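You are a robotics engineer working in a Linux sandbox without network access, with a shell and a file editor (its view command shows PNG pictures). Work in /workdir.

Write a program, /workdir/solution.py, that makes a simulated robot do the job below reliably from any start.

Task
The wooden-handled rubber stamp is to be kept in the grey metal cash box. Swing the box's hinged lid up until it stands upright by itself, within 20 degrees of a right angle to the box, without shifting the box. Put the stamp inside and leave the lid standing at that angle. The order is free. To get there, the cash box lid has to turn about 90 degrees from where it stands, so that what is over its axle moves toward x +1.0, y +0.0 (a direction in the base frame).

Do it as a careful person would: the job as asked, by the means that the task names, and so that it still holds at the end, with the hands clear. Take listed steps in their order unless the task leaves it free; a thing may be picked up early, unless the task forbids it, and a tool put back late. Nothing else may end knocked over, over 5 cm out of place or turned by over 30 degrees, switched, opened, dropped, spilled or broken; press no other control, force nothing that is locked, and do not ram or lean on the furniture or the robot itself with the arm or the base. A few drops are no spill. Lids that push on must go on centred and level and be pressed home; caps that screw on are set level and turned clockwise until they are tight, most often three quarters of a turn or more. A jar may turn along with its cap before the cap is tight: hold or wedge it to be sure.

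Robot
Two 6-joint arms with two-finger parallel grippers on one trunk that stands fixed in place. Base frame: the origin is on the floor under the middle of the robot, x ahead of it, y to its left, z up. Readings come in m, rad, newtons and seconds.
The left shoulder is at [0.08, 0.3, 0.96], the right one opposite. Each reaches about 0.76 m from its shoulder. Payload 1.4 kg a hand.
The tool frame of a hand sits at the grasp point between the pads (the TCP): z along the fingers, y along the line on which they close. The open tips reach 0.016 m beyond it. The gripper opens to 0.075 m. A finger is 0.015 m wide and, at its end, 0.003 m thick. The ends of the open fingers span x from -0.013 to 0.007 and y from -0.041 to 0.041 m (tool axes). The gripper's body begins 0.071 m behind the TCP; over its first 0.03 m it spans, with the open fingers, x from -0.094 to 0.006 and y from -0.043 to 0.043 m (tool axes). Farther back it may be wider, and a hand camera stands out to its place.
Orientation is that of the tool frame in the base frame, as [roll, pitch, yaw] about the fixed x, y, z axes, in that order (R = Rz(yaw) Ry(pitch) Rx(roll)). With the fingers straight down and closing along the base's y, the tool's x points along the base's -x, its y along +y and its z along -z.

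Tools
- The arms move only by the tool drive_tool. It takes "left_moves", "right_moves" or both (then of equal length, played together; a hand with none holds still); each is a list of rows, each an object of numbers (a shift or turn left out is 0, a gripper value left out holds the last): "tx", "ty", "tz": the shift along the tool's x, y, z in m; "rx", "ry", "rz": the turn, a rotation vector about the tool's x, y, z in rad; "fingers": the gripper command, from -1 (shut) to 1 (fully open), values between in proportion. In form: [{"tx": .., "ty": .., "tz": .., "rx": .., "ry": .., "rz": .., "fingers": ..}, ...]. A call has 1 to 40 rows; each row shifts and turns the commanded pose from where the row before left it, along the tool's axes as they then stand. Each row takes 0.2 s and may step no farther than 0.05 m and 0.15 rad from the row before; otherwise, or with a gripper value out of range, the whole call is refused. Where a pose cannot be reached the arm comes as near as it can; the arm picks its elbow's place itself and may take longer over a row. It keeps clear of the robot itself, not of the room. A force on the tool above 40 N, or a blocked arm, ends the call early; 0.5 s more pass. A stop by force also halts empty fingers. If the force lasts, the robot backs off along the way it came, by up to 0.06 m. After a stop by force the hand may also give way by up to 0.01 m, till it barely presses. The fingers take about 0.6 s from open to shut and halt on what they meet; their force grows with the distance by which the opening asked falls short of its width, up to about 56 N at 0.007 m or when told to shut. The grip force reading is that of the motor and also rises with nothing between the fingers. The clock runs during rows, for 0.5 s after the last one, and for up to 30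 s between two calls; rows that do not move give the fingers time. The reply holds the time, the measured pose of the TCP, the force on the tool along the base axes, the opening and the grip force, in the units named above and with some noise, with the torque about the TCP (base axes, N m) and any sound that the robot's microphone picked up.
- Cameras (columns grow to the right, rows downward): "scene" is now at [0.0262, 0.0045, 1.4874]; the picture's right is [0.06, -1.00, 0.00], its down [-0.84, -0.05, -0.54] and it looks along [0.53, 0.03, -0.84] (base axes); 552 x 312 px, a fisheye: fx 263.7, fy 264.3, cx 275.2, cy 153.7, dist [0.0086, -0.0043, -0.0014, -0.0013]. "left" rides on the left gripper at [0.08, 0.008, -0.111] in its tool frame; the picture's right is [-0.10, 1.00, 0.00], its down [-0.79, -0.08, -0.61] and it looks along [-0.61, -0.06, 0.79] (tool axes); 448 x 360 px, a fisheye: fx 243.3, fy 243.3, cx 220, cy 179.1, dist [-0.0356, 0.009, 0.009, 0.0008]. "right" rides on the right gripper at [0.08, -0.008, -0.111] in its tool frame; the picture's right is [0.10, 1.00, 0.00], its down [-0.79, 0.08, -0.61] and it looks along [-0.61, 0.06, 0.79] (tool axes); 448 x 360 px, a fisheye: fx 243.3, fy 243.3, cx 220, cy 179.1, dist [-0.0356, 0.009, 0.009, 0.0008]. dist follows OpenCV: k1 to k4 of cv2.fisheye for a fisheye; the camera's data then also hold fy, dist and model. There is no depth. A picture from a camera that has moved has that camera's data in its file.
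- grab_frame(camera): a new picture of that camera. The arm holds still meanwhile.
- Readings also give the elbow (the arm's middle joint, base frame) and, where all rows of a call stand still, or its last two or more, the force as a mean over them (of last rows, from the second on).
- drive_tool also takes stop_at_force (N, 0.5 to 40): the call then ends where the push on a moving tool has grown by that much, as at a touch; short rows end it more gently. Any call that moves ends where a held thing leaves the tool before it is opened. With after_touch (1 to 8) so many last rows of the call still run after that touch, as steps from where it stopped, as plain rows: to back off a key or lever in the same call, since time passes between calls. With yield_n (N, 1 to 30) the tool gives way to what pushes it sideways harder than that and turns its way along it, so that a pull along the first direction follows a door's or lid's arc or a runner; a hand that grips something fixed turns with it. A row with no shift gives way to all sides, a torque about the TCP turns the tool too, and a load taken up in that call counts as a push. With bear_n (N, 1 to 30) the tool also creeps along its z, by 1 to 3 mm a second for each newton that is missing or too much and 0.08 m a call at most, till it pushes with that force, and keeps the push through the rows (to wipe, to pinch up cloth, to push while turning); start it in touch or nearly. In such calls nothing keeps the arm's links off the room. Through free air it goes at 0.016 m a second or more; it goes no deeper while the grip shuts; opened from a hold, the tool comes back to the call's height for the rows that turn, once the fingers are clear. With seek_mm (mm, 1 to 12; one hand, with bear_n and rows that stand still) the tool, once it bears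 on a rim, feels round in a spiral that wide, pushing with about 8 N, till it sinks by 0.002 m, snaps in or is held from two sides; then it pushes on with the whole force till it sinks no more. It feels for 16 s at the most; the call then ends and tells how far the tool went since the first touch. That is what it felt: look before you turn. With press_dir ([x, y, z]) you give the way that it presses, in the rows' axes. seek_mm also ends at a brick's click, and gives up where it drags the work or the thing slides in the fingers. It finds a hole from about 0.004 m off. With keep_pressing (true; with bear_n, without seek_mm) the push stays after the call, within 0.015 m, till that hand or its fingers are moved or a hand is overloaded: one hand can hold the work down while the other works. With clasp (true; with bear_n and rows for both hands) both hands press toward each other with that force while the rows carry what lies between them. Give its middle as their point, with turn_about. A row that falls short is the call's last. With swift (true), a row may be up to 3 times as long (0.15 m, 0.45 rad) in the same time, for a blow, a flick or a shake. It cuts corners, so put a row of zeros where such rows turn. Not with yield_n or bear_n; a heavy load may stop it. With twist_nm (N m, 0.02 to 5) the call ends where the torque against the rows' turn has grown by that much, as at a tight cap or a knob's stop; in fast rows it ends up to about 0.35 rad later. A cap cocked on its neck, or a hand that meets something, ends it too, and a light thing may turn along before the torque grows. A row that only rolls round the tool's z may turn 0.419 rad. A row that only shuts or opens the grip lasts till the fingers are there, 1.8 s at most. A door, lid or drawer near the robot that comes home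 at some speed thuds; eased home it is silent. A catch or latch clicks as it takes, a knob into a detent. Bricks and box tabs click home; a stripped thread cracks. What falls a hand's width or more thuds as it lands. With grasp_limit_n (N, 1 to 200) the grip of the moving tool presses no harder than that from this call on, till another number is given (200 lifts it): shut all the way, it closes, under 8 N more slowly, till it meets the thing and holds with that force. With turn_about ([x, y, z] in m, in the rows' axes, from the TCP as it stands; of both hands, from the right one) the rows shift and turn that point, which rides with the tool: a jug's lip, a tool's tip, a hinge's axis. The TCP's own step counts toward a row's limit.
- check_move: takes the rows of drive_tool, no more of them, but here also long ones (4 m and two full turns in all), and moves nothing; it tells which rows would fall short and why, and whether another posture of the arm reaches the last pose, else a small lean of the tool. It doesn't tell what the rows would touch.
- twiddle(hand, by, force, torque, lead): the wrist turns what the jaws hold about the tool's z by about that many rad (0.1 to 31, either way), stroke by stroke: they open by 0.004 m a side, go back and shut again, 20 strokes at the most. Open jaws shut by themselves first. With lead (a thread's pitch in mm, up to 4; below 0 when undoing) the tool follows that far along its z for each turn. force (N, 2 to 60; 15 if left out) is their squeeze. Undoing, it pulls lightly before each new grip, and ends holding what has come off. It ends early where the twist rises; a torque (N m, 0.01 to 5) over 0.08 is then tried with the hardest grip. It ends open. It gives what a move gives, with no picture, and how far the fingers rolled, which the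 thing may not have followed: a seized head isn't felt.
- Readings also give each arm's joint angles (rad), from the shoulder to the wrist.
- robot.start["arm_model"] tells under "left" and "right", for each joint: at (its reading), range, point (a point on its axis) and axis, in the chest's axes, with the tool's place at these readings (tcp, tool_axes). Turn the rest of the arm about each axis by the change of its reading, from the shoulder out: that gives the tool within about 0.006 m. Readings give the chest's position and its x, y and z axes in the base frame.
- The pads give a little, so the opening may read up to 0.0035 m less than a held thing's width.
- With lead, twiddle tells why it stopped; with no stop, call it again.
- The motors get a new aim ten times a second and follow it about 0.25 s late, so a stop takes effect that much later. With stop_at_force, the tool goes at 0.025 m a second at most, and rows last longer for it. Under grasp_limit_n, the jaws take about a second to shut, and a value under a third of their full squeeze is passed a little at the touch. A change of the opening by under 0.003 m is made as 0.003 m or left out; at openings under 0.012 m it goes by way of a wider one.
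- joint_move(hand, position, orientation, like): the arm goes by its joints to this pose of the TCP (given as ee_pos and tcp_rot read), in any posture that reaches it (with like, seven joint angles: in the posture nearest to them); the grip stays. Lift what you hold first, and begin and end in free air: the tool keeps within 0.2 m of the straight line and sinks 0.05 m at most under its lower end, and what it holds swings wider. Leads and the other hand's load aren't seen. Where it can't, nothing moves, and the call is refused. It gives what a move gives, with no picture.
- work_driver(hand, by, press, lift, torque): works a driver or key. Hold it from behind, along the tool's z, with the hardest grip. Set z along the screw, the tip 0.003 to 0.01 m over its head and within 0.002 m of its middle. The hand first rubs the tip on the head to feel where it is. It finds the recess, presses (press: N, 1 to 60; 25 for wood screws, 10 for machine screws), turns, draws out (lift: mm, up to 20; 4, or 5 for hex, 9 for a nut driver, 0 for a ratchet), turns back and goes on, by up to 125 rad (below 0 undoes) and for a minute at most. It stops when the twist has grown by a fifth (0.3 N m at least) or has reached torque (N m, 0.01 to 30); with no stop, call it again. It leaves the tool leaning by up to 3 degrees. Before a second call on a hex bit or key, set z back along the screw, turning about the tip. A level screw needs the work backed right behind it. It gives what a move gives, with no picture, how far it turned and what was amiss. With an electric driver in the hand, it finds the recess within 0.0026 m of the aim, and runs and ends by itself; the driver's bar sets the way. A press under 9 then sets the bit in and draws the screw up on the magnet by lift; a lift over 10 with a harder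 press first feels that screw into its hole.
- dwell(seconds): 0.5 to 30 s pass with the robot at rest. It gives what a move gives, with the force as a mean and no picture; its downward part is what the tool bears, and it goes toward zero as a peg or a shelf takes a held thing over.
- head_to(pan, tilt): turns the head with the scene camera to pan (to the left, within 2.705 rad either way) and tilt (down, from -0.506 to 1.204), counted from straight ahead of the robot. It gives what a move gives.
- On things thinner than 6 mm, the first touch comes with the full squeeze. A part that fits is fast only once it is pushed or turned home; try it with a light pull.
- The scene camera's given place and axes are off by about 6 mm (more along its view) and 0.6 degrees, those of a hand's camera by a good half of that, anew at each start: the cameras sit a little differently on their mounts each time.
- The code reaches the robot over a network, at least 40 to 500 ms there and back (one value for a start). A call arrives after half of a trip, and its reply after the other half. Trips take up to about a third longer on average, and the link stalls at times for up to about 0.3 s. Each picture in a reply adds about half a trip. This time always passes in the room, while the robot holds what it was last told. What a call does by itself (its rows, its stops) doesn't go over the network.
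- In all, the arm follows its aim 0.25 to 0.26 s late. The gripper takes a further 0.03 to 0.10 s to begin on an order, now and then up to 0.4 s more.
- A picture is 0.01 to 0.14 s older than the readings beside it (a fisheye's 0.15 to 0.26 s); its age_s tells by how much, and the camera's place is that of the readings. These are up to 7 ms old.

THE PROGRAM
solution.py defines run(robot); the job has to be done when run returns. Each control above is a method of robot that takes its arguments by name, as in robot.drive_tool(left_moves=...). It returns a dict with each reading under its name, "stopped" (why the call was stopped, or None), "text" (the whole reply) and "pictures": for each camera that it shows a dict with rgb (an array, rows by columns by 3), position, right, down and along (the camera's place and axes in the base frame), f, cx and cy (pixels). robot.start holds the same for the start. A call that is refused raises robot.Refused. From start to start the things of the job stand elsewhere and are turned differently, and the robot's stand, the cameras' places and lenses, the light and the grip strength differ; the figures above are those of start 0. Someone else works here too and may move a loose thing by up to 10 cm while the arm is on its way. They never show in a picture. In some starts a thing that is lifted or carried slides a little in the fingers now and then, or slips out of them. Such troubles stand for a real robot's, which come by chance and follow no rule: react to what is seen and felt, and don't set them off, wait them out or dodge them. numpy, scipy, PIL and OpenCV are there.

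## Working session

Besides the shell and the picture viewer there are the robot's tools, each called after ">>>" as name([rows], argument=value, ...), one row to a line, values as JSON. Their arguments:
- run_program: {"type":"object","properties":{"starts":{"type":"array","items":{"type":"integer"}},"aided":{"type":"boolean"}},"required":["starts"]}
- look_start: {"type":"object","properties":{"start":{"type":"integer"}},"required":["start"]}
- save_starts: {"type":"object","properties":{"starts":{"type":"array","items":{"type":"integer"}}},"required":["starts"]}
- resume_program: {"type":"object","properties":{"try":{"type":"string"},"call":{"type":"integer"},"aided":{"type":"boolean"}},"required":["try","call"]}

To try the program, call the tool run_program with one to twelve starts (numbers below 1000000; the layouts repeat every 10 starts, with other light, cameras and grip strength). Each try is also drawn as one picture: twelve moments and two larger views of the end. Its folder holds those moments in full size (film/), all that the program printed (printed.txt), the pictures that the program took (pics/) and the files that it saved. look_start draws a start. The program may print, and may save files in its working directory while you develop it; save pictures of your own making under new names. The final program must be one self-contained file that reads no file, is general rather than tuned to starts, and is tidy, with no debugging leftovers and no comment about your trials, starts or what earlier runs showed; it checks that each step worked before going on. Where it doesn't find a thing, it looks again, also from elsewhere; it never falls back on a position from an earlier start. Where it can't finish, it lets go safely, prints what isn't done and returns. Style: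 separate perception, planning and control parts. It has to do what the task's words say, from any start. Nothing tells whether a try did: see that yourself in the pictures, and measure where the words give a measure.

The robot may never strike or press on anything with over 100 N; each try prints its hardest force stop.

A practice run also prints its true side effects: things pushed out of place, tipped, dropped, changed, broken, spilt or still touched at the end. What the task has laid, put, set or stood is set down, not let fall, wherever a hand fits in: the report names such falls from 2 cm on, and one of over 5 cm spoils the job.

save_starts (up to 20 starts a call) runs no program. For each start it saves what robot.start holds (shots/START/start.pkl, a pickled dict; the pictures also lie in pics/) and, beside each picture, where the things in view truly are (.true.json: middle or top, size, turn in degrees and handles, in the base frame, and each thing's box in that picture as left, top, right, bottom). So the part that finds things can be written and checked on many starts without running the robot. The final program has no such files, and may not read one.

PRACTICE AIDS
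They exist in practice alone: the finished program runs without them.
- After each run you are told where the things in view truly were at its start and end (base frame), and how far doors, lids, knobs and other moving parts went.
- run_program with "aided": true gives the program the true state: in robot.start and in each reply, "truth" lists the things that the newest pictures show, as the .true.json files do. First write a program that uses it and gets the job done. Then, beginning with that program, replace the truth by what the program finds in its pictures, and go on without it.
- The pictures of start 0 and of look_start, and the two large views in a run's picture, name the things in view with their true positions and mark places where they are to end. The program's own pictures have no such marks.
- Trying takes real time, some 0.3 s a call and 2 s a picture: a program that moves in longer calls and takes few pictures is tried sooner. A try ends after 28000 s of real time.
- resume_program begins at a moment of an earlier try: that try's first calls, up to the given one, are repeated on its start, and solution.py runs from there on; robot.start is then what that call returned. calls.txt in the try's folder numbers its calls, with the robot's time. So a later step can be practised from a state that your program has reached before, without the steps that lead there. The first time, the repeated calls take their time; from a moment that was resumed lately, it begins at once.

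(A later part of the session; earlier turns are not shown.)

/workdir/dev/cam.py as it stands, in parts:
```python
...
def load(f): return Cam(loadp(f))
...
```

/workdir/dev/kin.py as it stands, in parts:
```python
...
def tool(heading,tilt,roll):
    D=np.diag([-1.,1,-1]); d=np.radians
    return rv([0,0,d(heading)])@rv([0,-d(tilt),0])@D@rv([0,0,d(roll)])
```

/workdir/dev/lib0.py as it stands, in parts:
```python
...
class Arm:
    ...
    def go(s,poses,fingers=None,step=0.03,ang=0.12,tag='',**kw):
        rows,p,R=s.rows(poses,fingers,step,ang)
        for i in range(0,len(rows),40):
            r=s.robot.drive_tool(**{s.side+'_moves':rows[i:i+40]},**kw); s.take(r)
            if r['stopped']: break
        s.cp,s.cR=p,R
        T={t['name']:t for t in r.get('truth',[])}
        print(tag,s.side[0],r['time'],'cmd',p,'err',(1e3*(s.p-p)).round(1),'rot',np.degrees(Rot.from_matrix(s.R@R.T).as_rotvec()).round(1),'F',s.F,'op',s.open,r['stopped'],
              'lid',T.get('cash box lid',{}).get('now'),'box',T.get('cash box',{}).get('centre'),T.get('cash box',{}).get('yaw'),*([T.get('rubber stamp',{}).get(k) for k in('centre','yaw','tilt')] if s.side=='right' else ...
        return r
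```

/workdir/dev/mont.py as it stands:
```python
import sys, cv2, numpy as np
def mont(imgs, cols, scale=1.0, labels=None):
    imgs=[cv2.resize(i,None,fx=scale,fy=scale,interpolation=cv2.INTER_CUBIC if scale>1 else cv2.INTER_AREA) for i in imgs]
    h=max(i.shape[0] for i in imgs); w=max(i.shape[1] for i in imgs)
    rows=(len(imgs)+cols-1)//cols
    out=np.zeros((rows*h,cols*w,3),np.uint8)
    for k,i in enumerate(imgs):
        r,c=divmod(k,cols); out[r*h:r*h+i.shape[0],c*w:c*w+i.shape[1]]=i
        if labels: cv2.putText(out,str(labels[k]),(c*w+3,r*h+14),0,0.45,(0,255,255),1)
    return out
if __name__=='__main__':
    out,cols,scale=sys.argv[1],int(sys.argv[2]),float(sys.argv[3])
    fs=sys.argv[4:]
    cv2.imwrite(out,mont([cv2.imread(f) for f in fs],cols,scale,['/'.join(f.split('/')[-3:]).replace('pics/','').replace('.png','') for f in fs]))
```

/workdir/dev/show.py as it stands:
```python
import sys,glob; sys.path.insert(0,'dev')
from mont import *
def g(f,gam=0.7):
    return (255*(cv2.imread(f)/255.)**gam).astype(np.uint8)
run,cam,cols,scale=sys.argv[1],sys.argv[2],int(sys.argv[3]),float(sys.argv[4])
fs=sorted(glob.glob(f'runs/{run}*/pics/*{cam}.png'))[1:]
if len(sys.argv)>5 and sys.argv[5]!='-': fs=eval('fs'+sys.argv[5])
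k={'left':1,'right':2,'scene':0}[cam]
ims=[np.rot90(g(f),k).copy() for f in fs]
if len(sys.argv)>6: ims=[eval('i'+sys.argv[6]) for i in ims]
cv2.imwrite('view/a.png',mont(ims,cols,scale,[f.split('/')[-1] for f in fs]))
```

>>> run_program(starts=[0], aided=true)

```text
start 0: the program ran to its end; ended at 38 s after 35 calls; force stops 0; side effects: none; picture: runs/006_start0/film.png
truly, at the start (base frame, m): cash box lid middle [0.598, 0.1, 0.836], turned to -0.0 degrees (shut 0.0, open 105.0); rubber stamp middle [0.695, -0.129, 0.799], turned -28.0 degrees; cash box middle [0.6, 0.1, 0.786], turned -90.0 degrees; job card middle [0.795, 0.45, 0.76], turned -90.0 degrees
truly, at the end (base frame, m): cash box lid middle [0.744, 0.103, 0.894], turned to 105.0 degrees (shut 0.0, open 105.0); rubber stamp middle [0.695, -0.129, 0.799], turned -28.0 degrees; cash box middle [0.614, 0.099, 0.786], turned -88.0 degrees; coin middle [0.592, 0.149, 0.765], turned -88.0 degrees; coin middle [0.623, 0.115, 0.765], turned -48.0 degrees; coin middle [0.589, 0.068, 0.765], turned -9.0 degrees; coin middle [0.63, 0.039, 0.765], turned 31.0 degrees
truly, parts that move: cash box lid turns from 0 (shut) to 105 (open) degrees: -0 at the start, -0 to 105 on the way, 105 at the end
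3.2 -0.8] op 0.0751 None lid 47.6 box [0.614, 0.099, 0.786] -88.0
 l 25.4 cmd [0.6386 0.079  0.9851] err [-4.8  0.1 -6.4] rot [ 0.7  1.7 -0.2] F [-5.8  3.5  0.4] op 0.0751 None lid 53.9 box [0.614, 0.099, 0.786] -88.0
 l 26.8 cmd [0.6566 0.079  0.9877] err [-5.1  1.  -3.7] rot [0.6 1.4 0.2] F [-5.1  2.7  0.9] op 0.0751 None lid 60.4 box [0.614, 0.099, 0.786] -88.0
 l 28.0 cmd [0.6716 0.079  0.988 ] err [-3.6  1.1  1.2] rot [-0.2  0.3  0.5] F [-7.1  2.7  0.9] op 0.0751 None lid 67.6 box [0.614, 0.099, 0.786] -88.0
 l 29.2 cmd [0.6868 0.079  0.9867] err [-3.8  0.8  4.8] rot [-0.5 -0.4  0.4] F [-6.2  2.3  0.1] op 0.0751 None lid 73.9 box [0.614, 0.099, 0.786] -88.0
 l 30.5 cmd [0.7019 0.079  0.9859] err [-2.1  0.3  7.3] rot [-0.7 -0.6  0.2] F [-6.3  3.   0.4] op 0.0751 None lid 105.0 box [0.614, 0.099, 0.789] -88.0
 l 31.7 cmd [0.7169 0.079  0.9835] err [-2.5 -0.8  5.8] rot [-0.7 -0.6  0.2] F [-6.2  2.8  0.5] op 0.0751 None lid 105.0 box [0.614, 0.099, 0.786] -88.0
 l 33.3 cmd [0.5843 0.079  0.9784] err [ 0.2 -1.2 -8.4] rot [0.5 0.8 0. ] F [ 6.2 -3.8 -1.5] op 0.0751 None lid 105.0 box [0.614, 0.099, 0.786] -88.0
 l 35.0 cmd [0.4613 0.079  0.9487] err [ 0.6  0.  -1.9] rot [-0.  -0.1 -0.3] F [ 4.  -3.1 -2. ] op 0.0751 None lid 105.0 box [0.614, 0.099, 0.786] -88.0
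 l 37.7 cmd [0.36 0.33 0.96] err [-0.8  1.7 -2. ] rot [0.3 0.2 0.2] F [ 1.2 -1.3  0. ] op 0.0751 None lid 105.0 box [0.614, 0.099, 0.786] -88.0
[{'name': 'cash box lid', 'centre': [0.744, 0.103, 0.894], 'handles': [[0.75, 0.103, 0.98]], 'moves': 'turns', 'axis': [-0.03, 1.0, 0.0], 'pivot': [0.7, 0.101, 0.814], 'now': 105.0, 'shut_open': [0.0, 105.0]}, {'name': 'rubber stamp', 'centre': [0.695, -0.129, 0.799], 'size': [0.062, 0.032, 0.078], 'yaw': -28.0, 'tilt': 0, 'foot_top_z': [0.76, 0.838], 'handles': [[0.695, -0.129, 0.821]]}, {'name': 'cash box', 'centre': [0.614, 0.099, 0.786], 'size': [0.25, 0.168, 0.053], 'yaw': -88.0, 'tilt': 0, 'foot_top_z': [0.76, 0.813]}, {'name': 'coin', 'centre': [0.592, 0.149, 0.765], 'size': [0.024, 0.024, 0.002], 'yaw': -88.0, 'tilt': 0, 'foot_top_z': [0.764, 0.766]}, {'name': 'coin', 'centre': [0.623, 0.115, 0.765], 'size': [0.024, 0.024, 0.002], 'yaw': -48.0, 'tilt': 0, 'foot_top_z': [0.764, 0.766]}, {'name': 'coin', 'centre': [0.589, 0.068, 0.765], 'size': [0.024, 0.024, 0.002], 'yaw': -9.0, 'tilt': 0, 'foot_top_z': [0.764, 0.766]}, {'name': 'coin', 'centre': [0.63, 0.039, 0.765], 'size': [0.024, 0.024, 0.002], 'yaw': 31.0, 'tilt': 0, 'foot_top_z': [0.764, 0.766]}]
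```

```bash
cd /workdir; head -22 runs/006*/printed.txt | cut -c1-170; python3 dev/show.py 006 left 6 1.1 - [80:400,0:270]
```

```text
 l 5.1 cmd [0.42 0.12 0.92] err [-0.7 -0.8  1.9] rot [-0.4 -0.   0.2] F [-2.   2.4  2.3] op 0.0751 None lid -0.0 box [0.6, 0.1, 0.786] -90.0
 l 7.1 cmd [0.4884 0.079  0.8279] err [-1.9  1.2  1.7] rot [ 0.1 -0.3  0.1] F [-2.2  2.2  1.4] op 0.0751 None lid -0.0 box [0.6, 0.1, 0.786] -90.0
 l 8.5 cmd [0.5184 0.079  0.8279] err [-2.1  0.1  4.1] rot [-0.6 -0.9  0.3] F [-3.2  2.9  1.1] op 0.0751 None lid -0.0 box [0.6, 0.1, 0.786] -90.0
 l 9.8 cmd [0.5354 0.079  0.8279] err [-4.2 -1.8  2.5] rot [-0.2 -0.4  0.1] F [-5.6  2.6  2.3] op 0.0751 None lid -0.0 box [0.6, 0.1, 0.786] -90.0
 l 11.9 cmd [0.5444 0.079  0.8679] err [-12.6   2.6 -21.7] rot [ 1.3  2.8 -0.4] F [-1.3  0.1 -3.3] op 0.0751 None lid -0.0 box [0.6, 0.1, 0.786] -90.0
 l 13.4 cmd [0.5484 0.079  0.8979] err [-15.6   2.9 -32.6] rot [ 2.   5.  -0.8] F [-2.5 -0.6 -4.4] op 0.0751 None lid 5.8 box [0.6, 0.1, 0.786] -90.0
 l 14.9 cmd [0.5584 0.079  0.8959] err [-17.2   2.1 -21.2] rot [ 1.9  4.7 -0.6] F [-6.8  1.9 -0.7] op 0.0751 None lid 10.4 box [0.601, 0.1, 0.786] -90.0
 l 16.3 cmd [0.5684 0.079  0.8939] err [-20.6   0.6 -21.8] rot [ 1.9  4.9 -0.8] F [-9.6  1.5 -0.4] op 0.0751 None lid 10.0 box [0.606, 0.099, 0.786] -89.0
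 l 17.6 cmd [0.5764 0.079  0.8939] err [-21.3  -0.2 -21.8] rot [ 1.6  5.1 -0.8] F [-9.   1.7 -1.3] op 0.0751 None lid 10.1 box [0.613, 0.099, 0.786] -89.0
 l 19.1 cmd [0.566  0.079  0.9107] err [ -9.8  -0.4 -26.8] rot [ 1.   4.7 -1. ] F [ 2.9 -3.6 -2.8] op 0.0751 None lid 13.4 box [0.613, 0.099, 0.786] -88.0
 l 20.5 cmd [0.5739 0.079  0.9324] err [-11.3  -0.2 -29. ] rot [ 1.7  5.  -1. ] F [ 0.7 -2.2 -3.1] op 0.0751 None lid 20.3 box [0.614, 0.099, 0.786] -88.0
 l 22.4 cmd [0.5927 0.079  0.9594] err [ -8.4   0.8 -24.3] rot [ 1.6  3.7 -0.7] F [-2.1  0.7 -2.9] op 0.0751 None lid 33.1 box [0.614, 0.099, 0.786] -88.0
 l 23.9 cmd [0.6185 0.079  0.978 ] err [ -5.7   0.6 -10.5] rot [ 0.7  2.2 -0.1] F [-5.8  3.2 -0.8] op 0.0751 None lid 47.6 box [0.614, 0.099, 0.786] -88.0
 l 25.4 cmd [0.6386 0.079  0.9851] err [-4.8  0.1 -6.4] rot [ 0.7  1.7 -0.2] F [-5.8  3.5  0.4] op 0.0751 None lid 53.9 box [0.614, 0.099, 0.786] -88.0
 l 26.8 cmd [0.6566 0.079  0.9877] err [-5.1  1.  -3.7] rot [0.6 1.4 0.2] F [-5.1  2.7  0.9] op 0.0751 None lid 60.4 box [0.614, 0.099, 0.786] -88.0
 l 28.0 cmd [0.6716 0.079  0.988 ] err [-3.6  1.1  1.2] rot [-0.2  0.3  0.5] F [-7.1  2.7  0.9] op 0.0751 None lid 67.6 box [0.614, 0.099, 0.786] -88.0
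 l 29.2 cmd [0.6868 0.079  0.9867] err [-3.8  0.8  4.8] rot [-0.5 -0.4  0.4] F [-6.2  2.3  0.1] op 0.0751 None lid 73.9 box [0.614, 0.099, 0.786] -88.0
 l 30.5 cmd [0.7019 0.079  0.9859] err [-2.1  0.3  7.3] rot [-0.7 -0.6  0.2] F [-6.3  3.   0.4] op 0.0751 None lid 105.0 box [0.614, 0.099, 0.789] -88.0
 l 31.7 cmd [0.7169 0.079  0.9835] err [-2.5 -0.8  5.8] rot [-0.7 -0.6  0.2] F [-6.2  2.8  0.5] op 0.0751 None lid 105.0 box [0.614, 0.099, 0.786] -88.0
 l 33.3 cmd [0.5843 0.079  0.9784] err [ 0.2 -1.2 -8.4] rot [0.5 0.8 0. ] F [ 6.2 -3.8 -1.5] op 0.0751 None lid 105.0 box [0.614, 0.099, 0.786] -88.0
 l 35.0 cmd [0.4613 0.079  0.9487] err [ 0.6  0.  -1.9] rot [-0.  -0.1 -0.3] F [ 4.  -3.1 -2. ] op 0.0751 None lid 105.0 box [0.614, 0.099, 0.786] -88.0
 l 37.7 cmd [0.36 0.33 0.96] err [-0.8  1.7 -2. ] rot [0.3 0.2 0.2] F [ 1.2 -1.3  0. ] op 0.0751 None lid 105.0 box [0.614, 0.099, 0.786] -88.0
```

View /workdir/view/a.png

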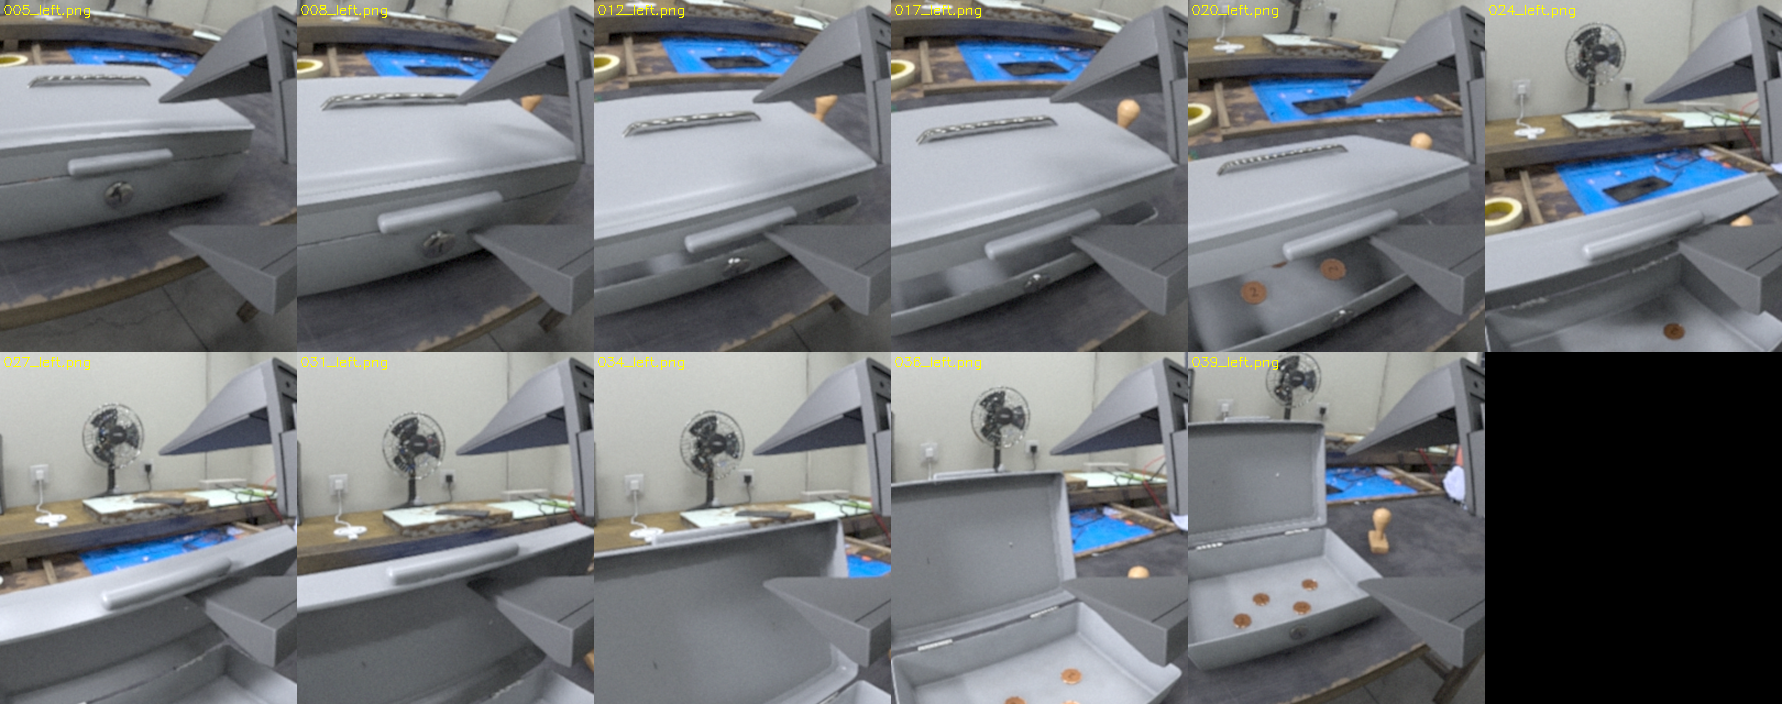

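```bash
cd /workdir; cat > dev/e1.py <<'E'
import pickle
def run(robot):
    L=Arm(robot,'left'); R=Arm(robot,'right')
    T={t['name']:t for t in robot.start['truth']}
    r=robot.head_to(pan=0.0,tilt=0.9)
    log=[]
    def g(c,tag):
        r=robot.grab_frame(camera=c); log.append((tag,c,r)); return r
    robot.dwell(seconds=0.5)
    T.update({t['name']:t for t in g('scene','S')['truth']})
    bx,by,_=T['cash box']['centre']; s=np.array(T['rubber stamp']['handles'][0])
    def tip(p,t=70,h=0):
        Q=tool(h,t,90); return (np.array(p)+(bx-0.084,by,0)-Q@np.array([-0.003,-0.0375,0.016]),Q)
    L.go([((bx-0.19,0.27,0.96),tool(0,30,30))]+[tip((-0.07,0.0,0.88),58,12)]*2,fingers=1); g('left','A')
    L.go([tip((-0.07,0.0,0.88),58,12)]*5,fingers=-0.7); g('left','Ac')
    L.go([tip((-0.055,-0.02,0.84),65,12)]*5,fingers=1); g('left','B')
    L.go([tip((-0.045,-0.02,0.81),70,12)]*2); g('left','C')
    L.go([tip((-0.045,-0.02,0.81),70,0)]*2); g('left','D')
    L.go([tip((-0.0,-0.02,0.92),70,12)]*2); g('left','E')
    h=np.degrees(np.arctan2(s[1]+0.3,s[0]-0.06)); u=np.array([np.cos(np.radians(h)),np.sin(np.radians(h)),0])
    R.go([((0.40,-0.29,0.93),tool(5,15,0))]+[(s-0.13*u+(0,0,0.09),tool(h+15,35,0))]*2); g('right','P')
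    R.go([(s-0.06*u+(0,0,0.04),tool(h,45,0))]*2); g('right','Q')
    pickle.dump((robot.start,log),open('log.pkl','wb'))
E
cat dev/kin.py dev/lib0.py dev/e1.py | sed 's/^        print(tag/        if r["stopped"] or np.linalg.norm(s.p-p)>0.012: print(tag/' > solution.py
```

```text
(no output)
```

>>> run_program(starts=[0,1,2,3,4,5,6,7,8,9,12,16], aided=true)

```text
start 0: the program ran to its end; ended at 19 s after 19 calls; force stops 0; side effects: none; picture: runs/007_start0/film.png
truly, at the start (base frame, m): cash box lid middle [0.598, 0.1, 0.836], turned to -0.0 degrees (shut 0.0, open 105.0); rubber stamp middle [0.695, -0.129, 0.799], turned -28.0 degrees; cash box middle [0.6, 0.1, 0.786], turned -90.0 degrees; job card middle [0.795, 0.45, 0.76], turned -90.0 degrees
truly, at the end (base frame, m): cash box lid middle [0.598, 0.1, 0.836], turned to -0.0 degrees (shut 0.0, open 105.0); rubber stamp middle [0.695, -0.129, 0.799], turned -28.0 degrees; cash box middle [0.6, 0.1, 0.786], turned -90.0 degrees; opened phone middle [0.988, -0.121, 0.768], turned -78.0 degrees; phone main board middle [0.84, 0.21, 0.761], turned -78.0 degrees; tweezers leg middle [1.016, -0.258, 0.767], turned to -0.0 degrees (shut 0.0, open 5.0)
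truly, parts that move: cash box lid turns from 0 (shut) to 105 (open) degrees: -0 at the start, -0 to -0 on the way, -0 at the end; tweezers leg turns from 0 (shut) to 5 (open) degrees: -0 at the start, -0 to -0 on the way, -0 at the end

start 1: the program ran to its end; ended at 19 s after 19 calls; force stops 0; side effects: none; picture: runs/007_start1/film.png
truly, at the start (base frame, m): cash box lid middle [0.598, 0.15, 0.836], turned to -0.0 degrees (shut 0.0, open 105.0); rubber stamp middle [0.65, -0.163, 0.799], turned -25.0 degrees; cash box middle [0.6, 0.15, 0.786], turned -90.0 degrees
truly, at the end (base frame, m): cash box lid middle [0.598, 0.15, 0.836], turned to -0.0 degrees (shut 0.0, open 105.0); rubber stamp middle [0.65, -0.163, 0.799], turned -25.0 degrees; cash box middle [0.6, 0.15, 0.786], turned -90.0 degrees; phone main board middle [0.84, 0.26, 0.761], turned -78.0 degrees; opened phone middle [0.988, -0.071, 0.768], turned -78.0 degrees; tweezers leg middle [1.016, -0.208, 0.767], turned to -0.0 degrees (shut 0.0, open 5.0)
truly, parts that move: cash box lid turns from 0 (shut) to 105 (open) degrees: -0 at the start, -0 to -0 on the way, -0 at the end; tweezers leg turns from 0 (shut) to 5 (open) degrees: -0 at the start, -0 to -0 on the way, -0 at the end

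start 2: the program ran to its end; ended at 26 s after 19 calls; force stops 0; side effects: none; picture: runs/007_start2/film.png
truly, at the start (base frame, m): cash box lid middle [0.498, 0.15, 0.836], turned to -0.0 degrees (shut 0.0, open 105.0); rubber stamp middle [0.549, -0.115, 0.799], turned -176.0 degrees; cash box middle [0.5, 0.15, 0.786], turned -90.0 degrees; phone main board middle [0.74, 0.26, 0.761], turned -78.0 degrees; job card middle [0.695, 0.5, 0.76], turned -90.0 degrees; screen cleaning sponge middle [0.8, 0.39, 0.77]
truly, at the end (base frame, m): cash box lid middle [0.498, 0.15, 0.836], turned to -0.0 degrees (shut 0.0, open 105.0); rubber stamp middle [0.549, -0.115, 0.799], turned -176.0 degrees; cash box middle [0.5, 0.15, 0.786], turned -90.0 degrees; coin middle [0.51, 0.165, 0.765], turned -50.0 degrees; phone main board middle [0.74, 0.26, 0.761], turned -78.0 degrees; opened phone middle [0.888, -0.071, 0.768], turned -78.0 degrees; tweezers leg middle [0.916, -0.208, 0.767], turned to -0.0 degrees (shut 0.0, open 5.0)
truly, parts that move: cash box lid turns from 0 (shut) to 105 (open) degrees: -0 at the start, -0 to -0 on the way, -0 at the end; tweezers leg turns from 0 (shut) to 5 (open) degrees: -0 at the start, -0 to -0 on the way, -0 at the end

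start 3: the program ran to its end; ended at 25 s after 19 calls; force stops 0; side effects: none; picture: runs/007_start3/film.png
truly, at the start (base frame, m): cash box lid middle [0.598, 0.15, 0.836], turned to -0.0 degrees (shut 0.0, open 105.0); rubber stamp middle [0.711, -0.085, 0.799], turned 19.0 degrees; cash box middle [0.6, 0.15, 0.786], turned -90.0 degrees
truly, at the end (base frame, m): cash box lid middle [0.598, 0.15, 0.836], turned to -0.0 degrees (shut 0.0, open 105.0); rubber stamp middle [0.711, -0.085, 0.799], turned 19.0 degrees; cash box middle [0.6, 0.15, 0.786], turned -90.0 degrees; coin middle [0.61, 0.165, 0.765], turned -50.0 degrees; opened phone middle [0.988, -0.071, 0.768], turned -78.0 degrees; tweezers leg middle [1.016, -0.208, 0.767], turned to -0.0 degrees (shut 0.0, open 5.0); phone main board middle [0.84, 0.26, 0.761], turned -78.0 degrees; silicone repair mat middle [1.071, -0.162, 0.765], turned -90.0 degrees
truly, parts that move: cash box lid turns from 0 (shut) to 105 (open) degrees: -0 at the start, -0 to -0 on the way, -0 at the end; tweezers leg turns from 0 (shut) to 5 (open) degrees: -0 at the start, -0 to -0 on the way, -0 at the end; holder clamp knob turns from 0 (shut) to 5400 (open) degrees: 0 at the start, 0 to 0 on the way, 0 at the end

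start 4: the program ran to its end; ended at 22 s after 19 calls; force stops 0; side effects: none; picture: runs/007_start4/film.png
truly, at the start (base frame, m): cash box lid middle [0.598, 0.1, 0.836], turned to -0.0 degrees (shut 0.0, open 105.0); rubber stamp middle [0.657, -0.175, 0.799], turned 105.0 degrees; cash box middle [0.6, 0.1, 0.786], turned -90.0 degrees; job card middle [0.795, 0.45, 0.76], turned -90.0 degrees
truly, at the end (base frame, m): cash box lid middle [0.598, 0.1, 0.836], turned to -0.0 degrees (shut 0.0, open 105.0); rubber stamp middle [0.657, -0.175, 0.799], turned 105.0 degrees; cash box middle [0.6, 0.1, 0.786], turned -90.0 degrees; opened phone middle [0.988, -0.121, 0.768], turned -78.0 degrees; phone main board middle [0.84, 0.21, 0.761], turned -78.0 degrees
truly, parts that move: cash box lid turns from 0 (shut) to 105 (open) degrees: -0 at the start, -0 to -0 on the way, -0 at the end; tweezers leg turns from 0 (shut) to 5 (open) degrees: -0 at the start, -0 to -0 on the way, -0 at the end

start 5: the program ran to its end; ended at 25 s after 19 calls; force stops 0; side effects: none; picture: runs/007_start5/film.png
truly, at the start (base frame, m): cash box lid middle [0.598, 0.15, 0.836], turned to -0.0 degrees (shut 0.0, open 105.0); rubber stamp middle [0.664, -0.042, 0.799], turned 86.0 degrees; cash box middle [0.6, 0.15, 0.786], turned -90.0 degrees
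truly, at the end (base frame, m): cash box lid middle [0.598, 0.15, 0.836], turned to -0.0 degrees (shut 0.0, open 105.0); rubber stamp middle [0.664, -0.042, 0.799], turned 86.0 degrees; cash box middle [0.6, 0.15, 0.786], turned -90.0 degrees; coin middle [0.575, 0.12, 0.765], turned -10.0 degrees; opened phone middle [0.988, -0.071, 0.768], turned -78.0 degrees; phone main board middle [0.84, 0.26, 0.761], turned -78.0 degrees; tweezers leg middle [1.016, -0.208, 0.767], turned to -0.0 degrees (shut 0.0, open 5.0)
truly, parts that move: cash box lid turns from 0 (shut) to 105 (open) degrees: -0 at the start, -0 to -0 on the way, -0 at the end; tweezers leg turns from 0 (shut) to 5 (open) degrees: -0 at the start, -0 to -0 on the way, -0 at the end

start 6: the program ran to its end; ended at 19 s after 19 calls; force stops 0; side effects: none; picture: runs/007_start6/film.png
truly, at the start (base frame, m): cash box lid middle [0.548, 0.05, 0.836], turned to -0.0 degrees (shut 0.0, open 105.0); rubber stamp middle [0.71, -0.196, 0.799], turned -79.0 degrees; cash box middle [0.55, 0.05, 0.786], turned -90.0 degrees; job card middle [0.745, 0.4, 0.76], turned -90.0 degrees; phone main board middle [0.79, 0.16, 0.761], turned -78.0 degrees
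truly, at the end (base frame, m): cash box lid middle [0.548, 0.05, 0.836], turned to -0.0 degrees (shut 0.0, open 105.0); rubber stamp middle [0.71, -0.196, 0.799], turned -79.0 degrees; cash box middle [0.55, 0.05, 0.786], turned -90.0 degrees; opened phone middle [0.938, -0.171, 0.768], turned -78.0 degrees; tweezers leg middle [0.966, -0.308, 0.767], turned to -0.0 degrees (shut 0.0, open 5.0); phone main board middle [0.79, 0.16, 0.761], turned -78.0 degrees; silicone repair mat middle [1.021, -0.262, 0.765], turned -90.0 degrees
truly, parts that move: cash box lid turns from 0 (shut) to 105 (open) degrees: -0 at the start, -0 to -0 on the way, -0 at the end; tweezers leg turns from 0 (shut) to 5 (open) degrees: -0 at the start, -0 to -0 on the way, -0 at the end; holder clamp knob turns from 0 (shut) to 5400 (open) degrees: 0 at the start, 0 to 0 on the way, 0 at the end

start 7: the program ran to its end; ended at 25 s after 19 calls; force stops 0; side effects: none; picture: runs/007_start7/film.png
truly, at the start (base frame, m): cash box lid middle [0.598, 0.1, 0.836], turned to -0.0 degrees (shut 0.0, open 105.0); rubber stamp middle [0.682, -0.16, 0.799], turned 177.0 degrees; cash box middle [0.6, 0.1, 0.786], turned -90.0 degrees; job card middle [0.795, 0.45, 0.76], turned -90.0 degrees
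truly, at the end (base frame, m): cash box lid middle [0.598, 0.1, 0.836], turned to -0.0 degrees (shut 0.0, open 105.0); rubber stamp middle [0.682, -0.16, 0.799], turned 177.0 degrees; cash box middle [0.6, 0.1, 0.786], turned -90.0 degrees; coin middle [0.61, 0.115, 0.765], turned -50.0 degrees; opened phone middle [0.988, -0.121, 0.768], turned -78.0 degrees; phone main board middle [0.84, 0.21, 0.761], turned -78.0 degrees; tweezers leg middle [1.016, -0.258, 0.767], turned to -0.0 degrees (shut 0.0, open 5.0)
truly, parts that move: cash box lid turns from 0 (shut) to 105 (open) degrees: -0 at the start, -0 to -0 on the way, -0 at the end; tweezers leg turns from 0 (shut) to 5 (open) degrees: -0 at the start, -0 to -0 on the way, -0 at the end

start 8: the program ran to its end; ended at 25 s after 19 calls; force stops 0; side effects: none; picture: runs/007_start8/film.png
truly, at the start (base frame, m): cash box lid middle [0.548, 0.05, 0.836], turned to -0.0 degrees (shut 0.0, open 105.0); rubber stamp middle [0.601, -0.148, 0.799], turned 138.0 degrees; cash box middle [0.55, 0.05, 0.786], turned -90.0 degrees; job card middle [0.745, 0.4, 0.76], turned -90.0 degrees; phone main board middle [0.79, 0.16, 0.761], turned -78.0 degrees
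truly, at the end (base frame, m): cash box lid middle [0.548, 0.05, 0.836], turned to -0.0 degrees (shut 0.0, open 105.0); rubber stamp middle [0.601, -0.148, 0.799], turned 138.0 degrees; cash box middle [0.55, 0.05, 0.786], turned -90.0 degrees; coin middle [0.525, 0.02, 0.765], turned -10.0 degrees; opened phone middle [0.938, -0.171, 0.768], turned -78.0 degrees; phone main board middle [0.79, 0.16, 0.761], turned -78.0 degrees
truly, parts that move: cash box lid turns from 0 (shut) to 105 (open) degrees: -0 at the start, -0 to -0 on the way, -0 at the end

start 9: the program ran to its end; ended at 21 s after 19 calls; force stops 0; side effects: none; picture: runs/007_start9/film.png
truly, at the start (base frame, m): cash box lid middle [0.548, 0.1, 0.836], turned to -0.0 degrees (shut 0.0, open 105.0); rubber stamp middle [0.679, -0.085, 0.799], turned -78.0 degrees; cash box middle [0.55, 0.1, 0.786], turned -90.0 degrees; job card middle [0.745, 0.45, 0.76], turned -90.0 degrees; phone main board middle [0.79, 0.21, 0.761], turned -78.0 degrees
truly, at the end (base frame, m): cash box lid middle [0.548, 0.1, 0.836], turned to -0.0 degrees (shut 0.0, open 105.0); rubber stamp middle [0.679, -0.085, 0.799], turned -78.0 degrees; cash box middle [0.55, 0.1, 0.786], turned -90.0 degrees; coin middle [0.525, 0.07, 0.765], turned -10.0 degrees; opened phone middle [0.938, -0.121, 0.768], turned -78.0 degrees; phone main board middle [0.79, 0.21, 0.761], turned -78.0 degrees; tweezers leg middle [0.966, -0.258, 0.767], turned to -0.0 degrees (shut 0.0, open 5.0); silicone repair mat middle [1.021, -0.212, 0.765], turned -90.0 degrees; roll of masking tape middle [0.925, 0.205, 0.772], turned -90.0 degrees
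truly, parts that move: cash box lid turns from 0 (shut) to 105 (open) degrees: -0 at the start, -0 to -0 on the way, -0 at the end; tweezers leg turns from 0 (shut) to 5 (open) degrees: -0 at the start, -0 to -0 on the way, -0 at the end

start 12: the program ran to its end; ended at 25 s after 19 calls; force stops 0; side effects: none; picture: runs/007_start12/film.png
truly, at the start (base frame, m): cash box lid middle [0.498, 0.15, 0.836], turned to -0.0 degrees (shut 0.0, open 105.0); rubber stamp middle [0.549, -0.115, 0.799], turned -176.0 degrees; cash box middle [0.5, 0.15, 0.786], turned -90.0 degrees; phone main board middle [0.74, 0.26, 0.761], turned -78.0 degrees; job card middle [0.695, 0.5, 0.76], turned -90.0 degrees; screen cleaning sponge middle [0.8, 0.39, 0.77]
truly, at the end (base frame, m): cash box lid middle [0.498, 0.15, 0.836], turned to -0.0 degrees (shut 0.0, open 105.0); rubber stamp middle [0.549, -0.115, 0.799], turned -176.0 degrees; cash box middle [0.5, 0.15, 0.786], turned -90.0 degrees; coin middle [0.51, 0.165, 0.765], turned -50.0 degrees; phone main board middle [0.74, 0.26, 0.761], turned -78.0 degrees; opened phone middle [0.888, -0.071, 0.768], turned -78.0 degrees; tweezers leg middle [0.916, -0.208, 0.767], turned to -0.0 degrees (shut 0.0, open 5.0)
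truly, parts that move: cash box lid turns from 0 (shut) to 105 (open) degrees: -0 at the start, -0 to -0 on the way, -0 at the end; tweezers leg turns from 0 (shut) to 5 (open) degrees: -0 at the start, -0 to -0 on the way, -0 at the end

start 16: the program ran to its end; ended at 19 s after 19 calls; force stops 0; side effects: none; picture: runs/007_start16/film.png
truly, at the start (base frame, m): cash box lid middle [0.548, 0.05, 0.836], turned to -0.0 degrees (shut 0.0, open 105.0); rubber stamp middle [0.71, -0.196, 0.799], turned -79.0 degrees; cash box middle [0.55, 0.05, 0.786], turned -90.0 degrees; job card middle [0.745, 0.4, 0.76], turned -90.0 degrees; phone main board middle [0.79, 0.16, 0.761], turned -78.0 degrees
truly, at the end (base frame, m): cash box lid middle [0.548, 0.05, 0.836], turned to -0.0 degrees (shut 0.0, open 105.0); rubber stamp middle [0.71, -0.196, 0.799], turned -79.0 degrees; cash box middle [0.55, 0.05, 0.786], turned -90.0 degrees; opened phone middle [0.938, -0.171, 0.768], turned -78.0 degrees; tweezers leg middle [0.966, -0.308, 0.767], turned to -0.0 degrees (shut 0.0, open 5.0); phone main board middle [0.79, 0.16, 0.761], turned -78.0 degrees; silicone repair mat middle [1.021, -0.262, 0.765], turned -90.0 degrees
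truly, parts that move: cash box lid turns from 0 (shut) to 105 (open) degrees: -0 at the start, -0 to -0 on the way, -0 at the end; tweezers leg turns from 0 (shut) to 5 (open) degrees: -0 at the start, -0 to -0 on the way, -0 at the end; holder clamp knob turns from 0 (shut) to 5400 (open) degrees: 0 at the start, 0 to 0 on the way, 0 at the end
```

```bash
cd /workdir; cat > dev/data.py <<'E'
import pickle,glob,re
def logs(run):
    out={}
    for f in sorted(glob.glob(f'/workdir/runs/{run}_start*/log.pkl'),key=lambda f:int(re.search(r'start(\d+)',f).group(1))):
        out[int(re.search(r'start(\d+)',f).group(1))]=pickle.load(open(f,'rb'))
    return out
def truth(*rs):
    T={}
    for r in rs: T.update({t['name']:t for t in r.get('truth',[])})
    return T
E
python3 - <<'E'
import sys; sys.path.insert(0,'dev')
from mont import *; from data import *
D=logs('007'); ims=[];lab=[]
for s,(st,log) in D.items():
    for tag,c,r in log:
        if tag in('A','C'):
            ims.append(np.rot90(r['pictures'][c]['rgb'][:,:,::-1],1)[150:340,0:270].copy()); lab.append(f'{s}{tag}')
cv2.imwrite('view/a.png',mont(ims,6,1.1,lab))
E
```

```text
(no output)
```

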